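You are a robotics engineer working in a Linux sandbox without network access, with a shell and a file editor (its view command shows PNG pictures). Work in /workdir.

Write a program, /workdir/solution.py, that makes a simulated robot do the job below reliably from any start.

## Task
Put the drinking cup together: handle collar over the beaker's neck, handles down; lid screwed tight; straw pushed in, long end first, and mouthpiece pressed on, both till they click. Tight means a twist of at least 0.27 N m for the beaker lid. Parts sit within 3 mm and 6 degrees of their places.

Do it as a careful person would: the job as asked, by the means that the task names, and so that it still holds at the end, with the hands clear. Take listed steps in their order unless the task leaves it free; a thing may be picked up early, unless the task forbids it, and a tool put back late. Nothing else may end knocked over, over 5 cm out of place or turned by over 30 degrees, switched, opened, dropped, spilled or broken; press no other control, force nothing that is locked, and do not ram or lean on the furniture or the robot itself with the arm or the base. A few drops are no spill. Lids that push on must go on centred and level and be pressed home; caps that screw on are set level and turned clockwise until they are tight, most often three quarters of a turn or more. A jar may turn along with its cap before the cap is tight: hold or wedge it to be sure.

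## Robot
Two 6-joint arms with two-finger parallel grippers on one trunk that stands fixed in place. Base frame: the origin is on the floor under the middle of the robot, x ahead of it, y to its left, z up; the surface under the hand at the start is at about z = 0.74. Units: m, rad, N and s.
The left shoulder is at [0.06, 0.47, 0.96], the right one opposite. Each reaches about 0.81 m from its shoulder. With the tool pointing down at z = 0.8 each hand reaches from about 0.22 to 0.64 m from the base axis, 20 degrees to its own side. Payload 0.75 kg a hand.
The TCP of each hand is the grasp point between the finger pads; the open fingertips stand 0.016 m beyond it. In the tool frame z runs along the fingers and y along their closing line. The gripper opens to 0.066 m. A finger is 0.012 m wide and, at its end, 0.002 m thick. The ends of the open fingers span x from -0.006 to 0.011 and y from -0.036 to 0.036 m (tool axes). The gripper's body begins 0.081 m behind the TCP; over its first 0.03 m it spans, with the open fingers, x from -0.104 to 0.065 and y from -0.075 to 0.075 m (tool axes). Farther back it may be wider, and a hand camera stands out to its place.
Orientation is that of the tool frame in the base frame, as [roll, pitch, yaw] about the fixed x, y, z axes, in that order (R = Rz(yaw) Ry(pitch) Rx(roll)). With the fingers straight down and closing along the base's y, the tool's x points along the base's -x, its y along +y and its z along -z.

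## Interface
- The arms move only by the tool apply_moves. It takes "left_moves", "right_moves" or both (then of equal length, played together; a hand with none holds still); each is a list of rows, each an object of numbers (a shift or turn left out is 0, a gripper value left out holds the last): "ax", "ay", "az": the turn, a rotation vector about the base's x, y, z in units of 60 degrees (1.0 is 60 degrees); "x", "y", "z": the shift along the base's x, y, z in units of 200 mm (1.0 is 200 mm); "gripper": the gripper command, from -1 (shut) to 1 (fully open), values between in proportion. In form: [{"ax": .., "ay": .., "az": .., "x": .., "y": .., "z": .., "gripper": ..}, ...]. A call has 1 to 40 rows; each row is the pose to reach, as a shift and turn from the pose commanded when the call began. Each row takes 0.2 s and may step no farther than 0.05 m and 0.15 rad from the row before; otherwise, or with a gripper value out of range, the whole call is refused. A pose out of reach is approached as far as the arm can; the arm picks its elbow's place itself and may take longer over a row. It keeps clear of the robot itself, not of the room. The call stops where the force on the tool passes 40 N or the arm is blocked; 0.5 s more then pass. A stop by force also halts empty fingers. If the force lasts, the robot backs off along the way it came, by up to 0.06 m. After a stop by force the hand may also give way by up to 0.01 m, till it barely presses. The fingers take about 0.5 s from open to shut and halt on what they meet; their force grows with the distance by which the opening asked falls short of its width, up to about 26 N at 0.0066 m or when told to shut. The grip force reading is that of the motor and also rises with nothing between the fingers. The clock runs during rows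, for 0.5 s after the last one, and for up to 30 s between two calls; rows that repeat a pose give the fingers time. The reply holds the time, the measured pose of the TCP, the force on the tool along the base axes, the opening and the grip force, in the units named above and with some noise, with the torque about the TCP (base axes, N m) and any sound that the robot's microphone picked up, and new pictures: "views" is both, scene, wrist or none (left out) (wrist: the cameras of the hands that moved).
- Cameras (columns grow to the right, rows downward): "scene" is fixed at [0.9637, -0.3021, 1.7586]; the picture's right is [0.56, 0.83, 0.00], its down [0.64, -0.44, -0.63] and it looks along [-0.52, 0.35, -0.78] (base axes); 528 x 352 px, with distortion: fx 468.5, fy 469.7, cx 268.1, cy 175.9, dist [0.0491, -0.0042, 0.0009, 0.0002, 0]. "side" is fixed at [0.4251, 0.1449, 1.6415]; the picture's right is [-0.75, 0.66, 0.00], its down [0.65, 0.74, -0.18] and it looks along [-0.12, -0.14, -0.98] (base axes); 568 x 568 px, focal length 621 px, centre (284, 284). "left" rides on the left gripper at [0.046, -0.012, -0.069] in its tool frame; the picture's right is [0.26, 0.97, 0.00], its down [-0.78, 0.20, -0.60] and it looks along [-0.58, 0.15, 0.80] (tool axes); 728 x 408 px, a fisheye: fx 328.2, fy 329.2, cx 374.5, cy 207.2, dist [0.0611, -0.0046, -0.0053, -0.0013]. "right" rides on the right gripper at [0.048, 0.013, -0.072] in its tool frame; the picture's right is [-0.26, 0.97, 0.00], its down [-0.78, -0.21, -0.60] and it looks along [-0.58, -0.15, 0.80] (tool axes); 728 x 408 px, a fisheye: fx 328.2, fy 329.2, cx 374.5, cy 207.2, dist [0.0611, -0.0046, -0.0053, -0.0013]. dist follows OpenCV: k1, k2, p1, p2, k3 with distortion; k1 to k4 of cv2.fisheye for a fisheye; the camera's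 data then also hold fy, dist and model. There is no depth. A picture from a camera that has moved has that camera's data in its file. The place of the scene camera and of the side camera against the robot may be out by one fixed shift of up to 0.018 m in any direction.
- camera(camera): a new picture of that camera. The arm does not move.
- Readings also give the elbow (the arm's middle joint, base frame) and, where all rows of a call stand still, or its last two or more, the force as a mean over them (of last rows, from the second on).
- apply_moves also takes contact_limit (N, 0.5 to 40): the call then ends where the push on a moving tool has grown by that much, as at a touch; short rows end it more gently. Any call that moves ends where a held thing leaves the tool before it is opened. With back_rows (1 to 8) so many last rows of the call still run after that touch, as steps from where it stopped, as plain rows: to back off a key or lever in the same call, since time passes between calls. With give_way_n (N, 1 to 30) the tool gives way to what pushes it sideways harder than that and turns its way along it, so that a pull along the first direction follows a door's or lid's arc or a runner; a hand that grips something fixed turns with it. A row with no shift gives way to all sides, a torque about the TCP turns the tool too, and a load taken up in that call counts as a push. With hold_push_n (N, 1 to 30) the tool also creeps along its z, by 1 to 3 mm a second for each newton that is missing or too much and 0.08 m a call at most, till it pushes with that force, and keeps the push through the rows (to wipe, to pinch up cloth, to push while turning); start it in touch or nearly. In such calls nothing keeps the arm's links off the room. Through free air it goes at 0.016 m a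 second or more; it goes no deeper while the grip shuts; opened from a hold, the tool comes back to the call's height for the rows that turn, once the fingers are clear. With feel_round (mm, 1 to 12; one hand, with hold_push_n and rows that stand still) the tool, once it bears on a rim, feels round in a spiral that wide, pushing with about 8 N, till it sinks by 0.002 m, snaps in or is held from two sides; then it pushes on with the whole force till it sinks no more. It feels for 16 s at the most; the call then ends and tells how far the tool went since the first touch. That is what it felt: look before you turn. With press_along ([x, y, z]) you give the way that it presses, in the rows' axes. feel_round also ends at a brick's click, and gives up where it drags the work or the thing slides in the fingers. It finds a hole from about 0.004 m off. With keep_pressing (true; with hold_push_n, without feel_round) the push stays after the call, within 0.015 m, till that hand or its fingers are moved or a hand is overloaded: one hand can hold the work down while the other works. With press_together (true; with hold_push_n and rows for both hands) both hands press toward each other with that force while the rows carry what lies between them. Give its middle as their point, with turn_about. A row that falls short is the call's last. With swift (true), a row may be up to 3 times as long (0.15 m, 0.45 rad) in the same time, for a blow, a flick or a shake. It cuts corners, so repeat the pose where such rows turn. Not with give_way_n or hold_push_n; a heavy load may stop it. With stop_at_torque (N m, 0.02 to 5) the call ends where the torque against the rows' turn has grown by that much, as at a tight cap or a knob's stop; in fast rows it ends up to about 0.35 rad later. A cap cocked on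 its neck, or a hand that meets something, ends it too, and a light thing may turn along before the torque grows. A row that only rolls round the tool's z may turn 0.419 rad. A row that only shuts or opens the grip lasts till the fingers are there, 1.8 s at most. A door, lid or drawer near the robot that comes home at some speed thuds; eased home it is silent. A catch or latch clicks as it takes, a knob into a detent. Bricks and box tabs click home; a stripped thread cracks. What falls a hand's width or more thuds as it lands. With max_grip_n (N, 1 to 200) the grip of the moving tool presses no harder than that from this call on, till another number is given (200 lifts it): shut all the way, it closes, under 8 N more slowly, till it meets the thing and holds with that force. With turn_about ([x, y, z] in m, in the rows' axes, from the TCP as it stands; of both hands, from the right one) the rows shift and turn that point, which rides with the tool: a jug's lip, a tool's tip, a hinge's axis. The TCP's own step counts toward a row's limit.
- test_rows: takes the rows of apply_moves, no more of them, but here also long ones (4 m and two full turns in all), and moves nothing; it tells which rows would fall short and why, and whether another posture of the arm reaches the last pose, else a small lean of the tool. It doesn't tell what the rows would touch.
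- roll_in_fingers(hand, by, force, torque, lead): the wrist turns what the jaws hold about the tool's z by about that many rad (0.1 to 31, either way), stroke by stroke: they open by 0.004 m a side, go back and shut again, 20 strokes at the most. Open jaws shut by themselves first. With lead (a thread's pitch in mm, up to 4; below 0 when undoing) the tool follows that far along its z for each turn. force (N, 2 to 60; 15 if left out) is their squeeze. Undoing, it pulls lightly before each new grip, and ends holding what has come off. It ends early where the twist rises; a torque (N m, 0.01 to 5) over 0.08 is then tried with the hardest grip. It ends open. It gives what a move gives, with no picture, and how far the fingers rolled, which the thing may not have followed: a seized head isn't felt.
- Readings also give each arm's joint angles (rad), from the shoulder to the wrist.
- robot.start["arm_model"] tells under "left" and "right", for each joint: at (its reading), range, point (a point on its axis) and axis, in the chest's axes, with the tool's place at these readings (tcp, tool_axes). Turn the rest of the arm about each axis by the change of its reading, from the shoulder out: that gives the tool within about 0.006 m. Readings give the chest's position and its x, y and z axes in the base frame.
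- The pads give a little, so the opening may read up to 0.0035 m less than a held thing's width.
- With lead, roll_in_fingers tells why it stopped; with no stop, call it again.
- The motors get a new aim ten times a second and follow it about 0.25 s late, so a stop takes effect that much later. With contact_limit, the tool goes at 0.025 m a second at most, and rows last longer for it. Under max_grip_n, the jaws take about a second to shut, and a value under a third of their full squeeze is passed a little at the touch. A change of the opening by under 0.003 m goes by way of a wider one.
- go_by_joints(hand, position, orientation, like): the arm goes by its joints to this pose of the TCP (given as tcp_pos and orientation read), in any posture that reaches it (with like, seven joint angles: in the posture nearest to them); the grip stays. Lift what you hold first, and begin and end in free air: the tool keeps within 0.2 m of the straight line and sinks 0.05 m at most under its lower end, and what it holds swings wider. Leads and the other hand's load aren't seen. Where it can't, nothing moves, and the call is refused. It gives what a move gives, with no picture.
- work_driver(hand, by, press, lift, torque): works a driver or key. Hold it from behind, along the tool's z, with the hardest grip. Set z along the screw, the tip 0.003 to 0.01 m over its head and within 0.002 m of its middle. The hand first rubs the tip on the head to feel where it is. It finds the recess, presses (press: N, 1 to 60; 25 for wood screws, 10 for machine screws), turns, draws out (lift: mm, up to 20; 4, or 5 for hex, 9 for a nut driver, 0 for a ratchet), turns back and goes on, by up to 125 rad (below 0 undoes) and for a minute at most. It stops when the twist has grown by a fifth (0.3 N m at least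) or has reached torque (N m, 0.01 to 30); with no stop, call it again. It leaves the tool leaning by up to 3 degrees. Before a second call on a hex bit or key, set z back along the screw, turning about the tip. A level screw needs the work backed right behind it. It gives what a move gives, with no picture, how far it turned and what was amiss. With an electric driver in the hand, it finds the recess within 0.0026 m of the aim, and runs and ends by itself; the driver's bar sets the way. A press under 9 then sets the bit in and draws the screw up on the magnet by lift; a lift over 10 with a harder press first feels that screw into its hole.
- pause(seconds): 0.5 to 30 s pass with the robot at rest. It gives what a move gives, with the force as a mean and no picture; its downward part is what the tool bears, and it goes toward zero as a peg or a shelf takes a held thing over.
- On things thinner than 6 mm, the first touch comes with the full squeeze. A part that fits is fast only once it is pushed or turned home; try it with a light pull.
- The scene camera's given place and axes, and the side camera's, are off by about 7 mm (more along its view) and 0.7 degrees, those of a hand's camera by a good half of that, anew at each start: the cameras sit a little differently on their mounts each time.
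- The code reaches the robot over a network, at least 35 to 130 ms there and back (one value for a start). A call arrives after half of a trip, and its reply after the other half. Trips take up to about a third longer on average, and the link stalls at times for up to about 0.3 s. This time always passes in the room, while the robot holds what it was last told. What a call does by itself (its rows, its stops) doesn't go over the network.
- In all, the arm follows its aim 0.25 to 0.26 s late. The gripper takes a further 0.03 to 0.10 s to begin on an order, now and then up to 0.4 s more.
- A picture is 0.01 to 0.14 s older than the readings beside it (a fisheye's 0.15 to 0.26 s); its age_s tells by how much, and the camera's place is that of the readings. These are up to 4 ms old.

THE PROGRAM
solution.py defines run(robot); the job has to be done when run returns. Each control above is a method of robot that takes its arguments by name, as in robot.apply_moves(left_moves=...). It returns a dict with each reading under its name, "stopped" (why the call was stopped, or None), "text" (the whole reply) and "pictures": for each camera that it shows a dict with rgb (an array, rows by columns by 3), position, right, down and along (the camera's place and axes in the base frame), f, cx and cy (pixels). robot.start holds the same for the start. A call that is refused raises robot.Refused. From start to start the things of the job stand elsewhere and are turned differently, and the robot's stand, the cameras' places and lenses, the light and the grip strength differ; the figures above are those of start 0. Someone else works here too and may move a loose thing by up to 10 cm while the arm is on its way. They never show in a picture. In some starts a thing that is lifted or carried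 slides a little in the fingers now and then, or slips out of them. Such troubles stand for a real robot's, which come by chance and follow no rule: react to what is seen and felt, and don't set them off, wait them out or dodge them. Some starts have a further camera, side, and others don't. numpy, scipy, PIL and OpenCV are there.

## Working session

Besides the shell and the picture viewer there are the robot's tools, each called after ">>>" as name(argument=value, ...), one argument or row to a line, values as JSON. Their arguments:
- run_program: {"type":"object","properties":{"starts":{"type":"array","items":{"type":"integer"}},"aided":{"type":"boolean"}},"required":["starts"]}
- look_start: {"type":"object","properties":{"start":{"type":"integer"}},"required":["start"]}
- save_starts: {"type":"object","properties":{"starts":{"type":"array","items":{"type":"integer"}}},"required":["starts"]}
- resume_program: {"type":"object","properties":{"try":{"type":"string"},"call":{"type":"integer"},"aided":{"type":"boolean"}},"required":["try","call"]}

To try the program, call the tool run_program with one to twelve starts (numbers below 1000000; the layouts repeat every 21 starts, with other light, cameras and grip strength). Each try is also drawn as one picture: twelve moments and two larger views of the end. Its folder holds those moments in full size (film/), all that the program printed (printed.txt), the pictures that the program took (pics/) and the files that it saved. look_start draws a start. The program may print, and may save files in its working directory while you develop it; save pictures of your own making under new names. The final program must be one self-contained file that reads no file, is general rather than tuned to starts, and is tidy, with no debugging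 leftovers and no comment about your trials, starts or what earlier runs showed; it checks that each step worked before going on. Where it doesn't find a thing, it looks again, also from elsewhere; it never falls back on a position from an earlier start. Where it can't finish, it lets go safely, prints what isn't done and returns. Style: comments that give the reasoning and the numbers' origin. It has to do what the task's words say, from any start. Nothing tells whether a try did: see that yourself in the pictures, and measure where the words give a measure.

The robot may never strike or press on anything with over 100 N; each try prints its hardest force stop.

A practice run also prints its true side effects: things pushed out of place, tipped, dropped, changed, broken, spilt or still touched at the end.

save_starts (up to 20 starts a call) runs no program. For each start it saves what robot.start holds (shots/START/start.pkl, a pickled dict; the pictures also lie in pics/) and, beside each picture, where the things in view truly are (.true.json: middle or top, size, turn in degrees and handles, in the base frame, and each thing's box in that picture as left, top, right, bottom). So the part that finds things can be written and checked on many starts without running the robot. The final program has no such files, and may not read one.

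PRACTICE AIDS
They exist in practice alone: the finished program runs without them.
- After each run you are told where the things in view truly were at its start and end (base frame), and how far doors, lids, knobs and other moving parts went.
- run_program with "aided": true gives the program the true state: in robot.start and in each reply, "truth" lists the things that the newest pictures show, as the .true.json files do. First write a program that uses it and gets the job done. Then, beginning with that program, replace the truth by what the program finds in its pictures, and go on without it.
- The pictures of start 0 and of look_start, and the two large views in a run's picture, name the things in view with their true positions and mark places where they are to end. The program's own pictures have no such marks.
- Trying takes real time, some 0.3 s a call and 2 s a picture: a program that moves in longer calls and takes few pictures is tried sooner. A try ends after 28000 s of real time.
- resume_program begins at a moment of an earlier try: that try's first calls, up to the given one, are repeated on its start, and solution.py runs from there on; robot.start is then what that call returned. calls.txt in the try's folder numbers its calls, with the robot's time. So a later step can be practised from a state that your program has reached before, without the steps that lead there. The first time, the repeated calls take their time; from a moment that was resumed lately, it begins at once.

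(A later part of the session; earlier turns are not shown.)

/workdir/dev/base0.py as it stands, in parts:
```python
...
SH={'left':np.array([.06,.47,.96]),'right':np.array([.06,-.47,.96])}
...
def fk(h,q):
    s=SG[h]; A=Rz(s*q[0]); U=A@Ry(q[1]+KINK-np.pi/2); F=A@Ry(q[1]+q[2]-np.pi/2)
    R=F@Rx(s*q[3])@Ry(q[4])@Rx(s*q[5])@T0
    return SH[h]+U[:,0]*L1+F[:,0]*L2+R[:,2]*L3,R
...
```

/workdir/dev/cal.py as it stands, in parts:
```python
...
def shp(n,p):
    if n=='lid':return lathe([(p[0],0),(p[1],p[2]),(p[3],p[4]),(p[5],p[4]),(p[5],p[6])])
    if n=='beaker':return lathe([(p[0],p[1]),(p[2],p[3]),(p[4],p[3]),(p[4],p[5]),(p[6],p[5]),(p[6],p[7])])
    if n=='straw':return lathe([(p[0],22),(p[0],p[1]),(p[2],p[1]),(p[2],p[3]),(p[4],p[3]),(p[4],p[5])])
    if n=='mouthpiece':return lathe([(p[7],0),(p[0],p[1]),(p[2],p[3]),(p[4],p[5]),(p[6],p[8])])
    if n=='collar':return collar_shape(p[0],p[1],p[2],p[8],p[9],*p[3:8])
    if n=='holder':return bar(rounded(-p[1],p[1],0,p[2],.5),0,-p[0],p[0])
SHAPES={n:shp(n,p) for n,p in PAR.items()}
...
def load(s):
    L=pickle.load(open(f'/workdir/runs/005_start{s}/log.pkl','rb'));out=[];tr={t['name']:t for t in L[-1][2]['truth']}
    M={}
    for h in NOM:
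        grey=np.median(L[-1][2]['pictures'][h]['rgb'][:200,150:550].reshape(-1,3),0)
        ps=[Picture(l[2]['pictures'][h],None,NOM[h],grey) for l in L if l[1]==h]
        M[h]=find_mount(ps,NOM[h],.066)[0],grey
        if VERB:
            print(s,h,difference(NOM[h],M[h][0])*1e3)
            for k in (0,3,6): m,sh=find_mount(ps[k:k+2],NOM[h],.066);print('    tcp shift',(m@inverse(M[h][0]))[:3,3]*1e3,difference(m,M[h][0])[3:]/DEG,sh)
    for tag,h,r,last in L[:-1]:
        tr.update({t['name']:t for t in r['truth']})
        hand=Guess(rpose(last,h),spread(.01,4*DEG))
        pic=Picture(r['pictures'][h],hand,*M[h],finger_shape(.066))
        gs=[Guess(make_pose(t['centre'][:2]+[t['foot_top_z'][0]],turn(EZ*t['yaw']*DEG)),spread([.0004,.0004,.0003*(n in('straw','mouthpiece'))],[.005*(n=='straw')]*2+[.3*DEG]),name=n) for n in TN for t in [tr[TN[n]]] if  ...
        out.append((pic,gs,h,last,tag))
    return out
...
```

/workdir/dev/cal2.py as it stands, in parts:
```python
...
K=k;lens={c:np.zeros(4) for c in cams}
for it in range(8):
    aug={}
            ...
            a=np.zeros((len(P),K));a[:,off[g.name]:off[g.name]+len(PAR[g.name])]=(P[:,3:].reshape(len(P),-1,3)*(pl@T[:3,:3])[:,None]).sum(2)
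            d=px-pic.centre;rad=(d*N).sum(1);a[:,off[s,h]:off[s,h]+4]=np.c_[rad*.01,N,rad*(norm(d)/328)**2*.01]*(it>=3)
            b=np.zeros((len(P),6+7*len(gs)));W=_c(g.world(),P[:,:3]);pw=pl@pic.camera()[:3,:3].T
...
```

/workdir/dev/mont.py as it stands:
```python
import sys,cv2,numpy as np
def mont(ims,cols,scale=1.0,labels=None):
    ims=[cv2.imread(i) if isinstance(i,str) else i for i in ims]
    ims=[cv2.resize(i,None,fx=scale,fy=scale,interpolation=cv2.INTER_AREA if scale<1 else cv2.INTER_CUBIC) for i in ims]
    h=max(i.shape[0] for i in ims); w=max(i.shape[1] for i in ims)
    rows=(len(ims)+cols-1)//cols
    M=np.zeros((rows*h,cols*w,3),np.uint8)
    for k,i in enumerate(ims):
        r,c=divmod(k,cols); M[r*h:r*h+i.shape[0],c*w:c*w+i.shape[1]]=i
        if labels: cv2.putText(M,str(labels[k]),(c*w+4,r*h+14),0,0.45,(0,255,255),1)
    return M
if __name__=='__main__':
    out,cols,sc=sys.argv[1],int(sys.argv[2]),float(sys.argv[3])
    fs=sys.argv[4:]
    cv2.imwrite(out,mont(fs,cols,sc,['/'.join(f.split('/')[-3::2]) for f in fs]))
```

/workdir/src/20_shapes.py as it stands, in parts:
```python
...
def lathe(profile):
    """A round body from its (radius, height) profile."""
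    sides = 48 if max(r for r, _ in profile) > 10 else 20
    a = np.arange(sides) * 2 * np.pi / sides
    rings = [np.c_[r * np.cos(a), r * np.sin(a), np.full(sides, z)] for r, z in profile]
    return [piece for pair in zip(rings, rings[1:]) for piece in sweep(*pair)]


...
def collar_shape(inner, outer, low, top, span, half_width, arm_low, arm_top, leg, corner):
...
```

View /tmp/a.png

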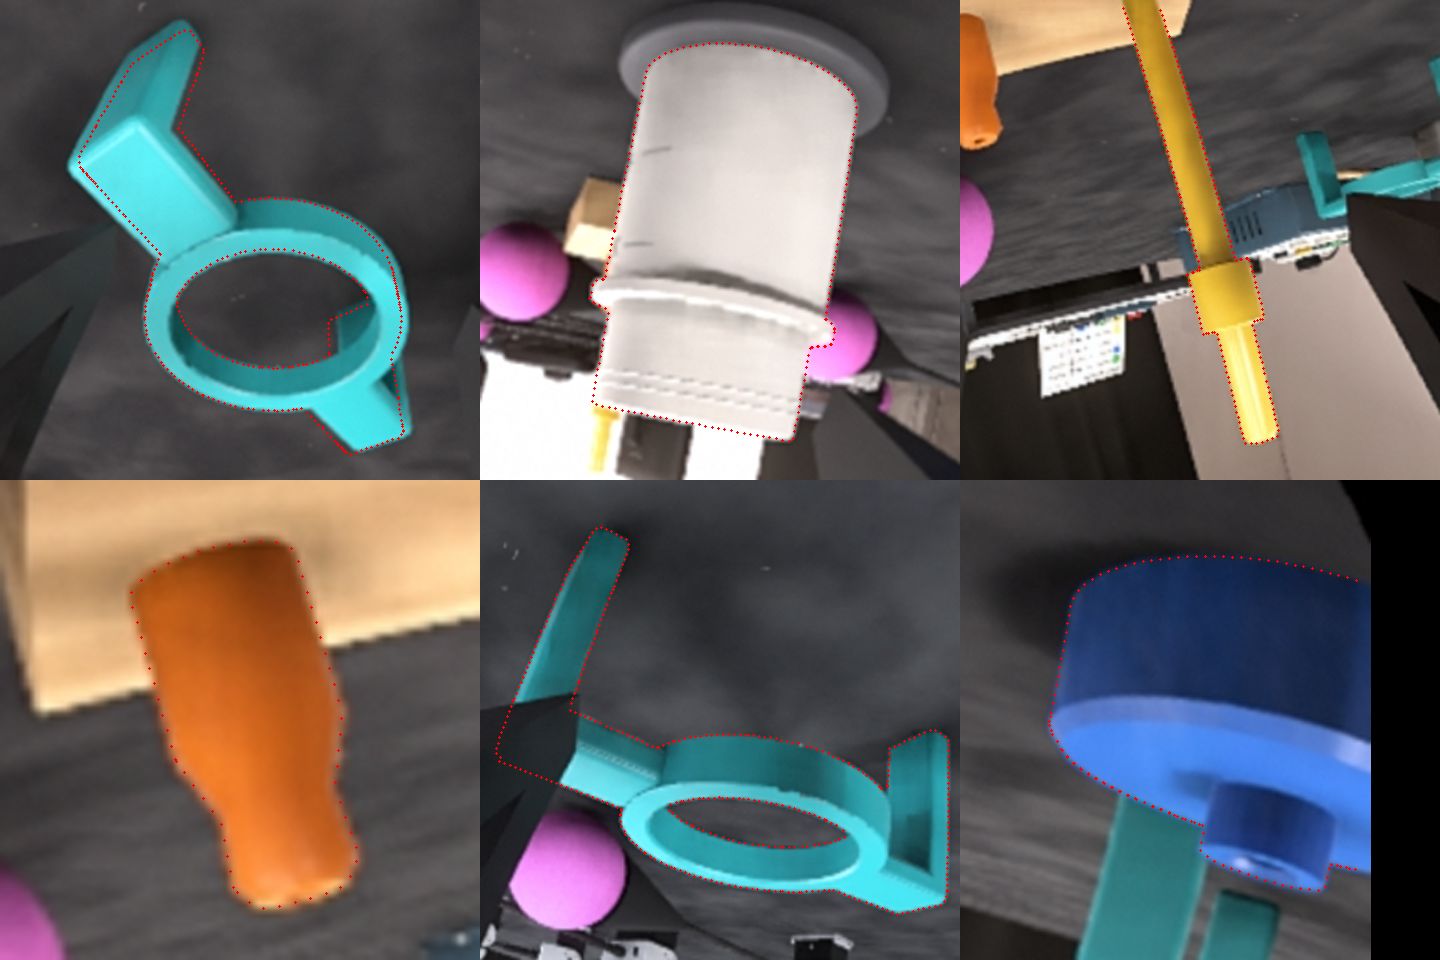

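```bash
cd /workdir; python3 - <<'E'
import re
s=open('dev/cal.py').read()
s=re.sub(r"PAR=\{.*\n","PAR={'lid':[31,31,16,29.2,18,8.5,26],'beaker':[29,8,29,68,32,72,26.5,98],'straw':[4,92,7,106,4,132],'mouthpiece':[7.4,15,5,21,5.5,27,4,7.4,29],'collar':[27.1,34.2,50,11,52,60.5,10,1.7,62,66],'holder':[38,30,24]}\n",s,1)
s=s.replace("lathe([(p[0],0),(p[1],p[2])","lathe([(p[0],1.2),(p[1],p[2])").replace("-p[1],p[1],0,p[2]","-p[1],p[1],1.2,p[2]").replace("return collar_shape(p[0],p[1],p[2],p[8],p[9],*p[3:8])","return [np.maximum(x,[-1,-1,.0012]) for x in collar_shape(p[0],p[1],p[2],p[8],p[9],*p[3:8])]").replace("+[.3*DEG]","+[.6*DEG]").replace("[.0004,.0004,","[.0006,.0006,").replace(".005*(n==",".02*(n==")
open('dev/cal.py','w').write(s)
E
sed -i 's/\*(it>=3)/*0/; s/range(8)/range(5)/' dev/cal2.py; export OMP_NUM_THREADS=1 OPENBLAS_NUM_THREADS=1; python3 dev/cal2.py | sed -n 5,11p
cat > dev/err.py <<'E'
exec(open('dev/base0.py').read())
np.set_printoptions(precision=1,suppress=True,linewidth=200)
E=pickle.load(open('/tmp/err.pkl','rb'))
def jac(h,q):
    p,R=fk(h,q);J=[]
    for i in range(6):
        p2,R2=fk(h,q+np.eye(6)[i]*1e-6);J.append(np.r_[p2-p,Rot.from_matrix(R2@R.T).as_rotvec()]/1e-6)
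    return np.array(J).T
W=np.array([1e3]*3+[3*57.3]*3)
for key in sorted({e[:2] for e in E}):
    A=[];y=[]
    for s,h,q,T0_,T1,C in E:
        if (s,h)!=key or np.sqrt(np.diag(C))[3:].max()>.01:continue
        q=np.delete(q,2);J=jac(h,q);R=T0_[:3,:3]
        d=np.r_[T1[:3,3]-T0_[:3,3],Rot.from_matrix(T1[:3,:3]@R.T).as_rotvec()]
        r=T0_[:3,3]-SH[h];Jb=np.array([np.r_[np.cross(e,r),e] for e in np.eye(3)[:2]]).T
        Jt=np.vstack([np.zeros((3,3)),R]);Jtt=np.vstack([R,np.zeros((3,3))]);
        A.append(np.c_[J,Jt[:,:2],Jtt,np.eye(6)[:,:3],Jb,(J*-J[2])[:,[1,2,4]]]*W[:,None]);y.append(d*W)
    A=np.vstack(A);y=np.concatenate(y)
    for n in (6,11,19):
        a=A[:,:n];w=np.ones(len(y))
        for it in range(5):
            x=np.linalg.solve(a.T@(a*w[:,None])+np.eye(n)/.03**2,a.T@(y*w));r=y-a@x;w=1/(1+(r/3)**2)
        print(key,n,'res',np.median(abs(r.reshape(-1,6)),0)*1.5/[1,1,1,3,3,3],(x*1e3).round().astype(int))
E
python3 dev/err.py
```

```text
4 {'lid': (0.17, 0.01, 0.98), 'beaker': (0.17, 0.08, 0.87), 'straw': (0.22, -0.01, 0.89), 'mouthpiece': (0.18, 0.0, 0.92), 'collar': (0.18, -0.12, 0.97), 'holder': (0.14, -0.01, 0.93)}
lid [30.89 30.89 16.59 29.16 18.48  8.5  26.61]
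beaker [28.96  8.51 29.04 68.34 31.97 71.86 26.53 98.46]
straw [  4.03  92.4    7.06 105.82   4.06 131.67]
mouthpiece [ 7.46 14.91  5.09 21.13  5.53 26.98  4.08  7.35 28.95]
collar [27.16 34.31 49.37 11.03 51.68 60.3  10.09  1.76 61.49 66.18]
holder [37.96 30.11 23.48]
(0, 'left') 6 res [1.3 1.2 1.8 0.5 0.4 0.1] [ 27  21 -22 -81  19  13]
(0, 'left') 11 res [1.3 1.  1.6 0.3 0.3 0.2] [ 26  16 -18 -77  16  10  -9   5  -1   0   1]
(0, 'left') 19 res [0.5 0.9 0.5 0.2 0.1 0.2] [ 24  -1   2 -77  13   9  -1   0   0   0   1   3  -5   0  10  -3  -2  -1  13]
(0, 'right') 6 res [0.5 0.2 0.6 0.1 0.2 0.2] [-16   6  -4  34   6  13]
(0, 'right') 11 res [0.5 0.3 0.3 0.2 0.1 0.2] [-16   3  -1  34   7  13  -2   0  -1   0   1]
(0, 'right') 19 res [0.2 0.2 0.2 0.1 0.1 0.1] [-12  11  -3  34   5  16   0  -1   0   0   1   2  -2   1   1  -1  -7   2   3]
(12, 'left') 6 res [0.6 0.9 0.7 0.1 0.2 0.1] [  1   9 -11  -8  12 -26]
(12, 'left') 11 res [0.5 0.6 0.5 0.1 0.1 0.1] [  2   3  -7  -9  11 -24   3   4   0   0   2]
(12, 'left') 19 res [0.4 0.3 0.3 0.1 0.2 0.1] [  2   0  -3 -10  11 -25  -1   2   0   0   2   1  -1   0  -2   5  -3   3   9]
(12, 'right') 6 res [1.3 1.7 1.9 0.5 0.2 0.2] [ -2 -16  24  39 -45  80]
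(12, 'right') 11 res [0.9 1.5 1.7 0.4 0.2 0.2] [ -4 -14  20  39 -42  79  -1  -4   1   1   0]
(12, 'right') 19 res [0.6 0.5 0.5 0.2 0.1 0.2] [-15 -19  -2  35 -35  69   0   2  -1   0   0  -9  -1  -3  -3  14   7  -4  -3]
(15, 'left') 6 res [1.1 1.2 1.  0.3 0.2 0.1] [-16  -5   7  49  -9 -42]
(15, 'left') 11 res [0.6 0.7 1.  0.2 0.1 0.1] [-17  -7   7  49  -5 -43   1  -3   0  -1   1]
(15, 'left') 19 res [0.9 0.6 0.4 0.2 0.1 0.1] [-17  11  -7  49  -6 -43  -1   2  -1   0   1  -3   3   1  -4  -2  -7  -2   5]
(15, 'right') 6 res [0.9 1.4 0.5 0.2 0.4 0.4] [-27   5  -3  48  26  26]
(15, 'right') 11 res [0.6 1.3 0.5 0.3 0.3 0.2] [-25   1  -1  47  29  29  -5  -1   0  -1   1]
(15, 'right') 19 res [0.5 0.3 0.4 0.1 0.1 0.1] [-15   9   2  49  28  35   2   0   0   0   1   6  -3  -1   9  -3  -9   5   1]
(21, 'left') 6 res [0.8 1.1 1.5 0.6 0.3 0.1] [ 26  20 -20 -82  16  14]
(21, 'left') 11 res [0.8 0.8 1.5 0.1 0.2 0.2] [ 26  17 -17 -77  16  11 -10   4   0   1   1]
(21, 'left') 19 res [0.5 0.5 0.2 0.1 0.1 0.1] [ 23   0   0 -77  14  10  -3   0   0   0   1   3  -5  -1   8  -3   0   5   4]
(21, 'right') 6 res [0.6 0.4 0.6 0.2 0.1 0.1] [-17   5  -3  33   6  15]
(21, 'right') 11 res [0.4 0.2 0.4 0.2 0.1 0.1] [-16   2   0  33   7  15   0  -1  -1   0   1]
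(21, 'right') 19 res [0.3 0.2 0.4 0.2 0.1 0.1] [-12  16  -2  34   6  18   2  -2   0   0   1   2  -2   2   2  -3  -9  -2  -1]
(25, 'left') 6 res [0.8 1.2 0.7 0.2 0.1 0.1] [ -5  -5   8  27 -19 -93]
(25, 'left') 11 res [0.5 0.6 0.8 0.1 0.2 0.1] [ -5  -7   6  26 -14 -93   1  -3   0   0   1]
(25, 'left') 19 res [0.6 0.3 0.4 0.1 0.1 0.1] [ -7   1  -5  25 -15 -95  -1   0   0   1   2  -4   1   1  -2   4  -2   0  11]
(25, 'right') 6 res [0.5 0.6 1.  0.3 0.1 0.1] [  2  13 -16 -14  15  41]
(25, 'right') 11 res [0.5 0.4 0.5 0.1 0.2 0.1] [  2   8 -11 -13  12  40   3   4   0   1   1]
(25, 'right') 19 res [0.4 0.3 0.3 0.1 0.1 0.1] [  2  -6   0 -14  11  39   6   1   0   0   2   2   2   0  -5  10  -4  -3   3]<stdin>:3: DeprecationWarning: 'count' is passed as positional argument
```

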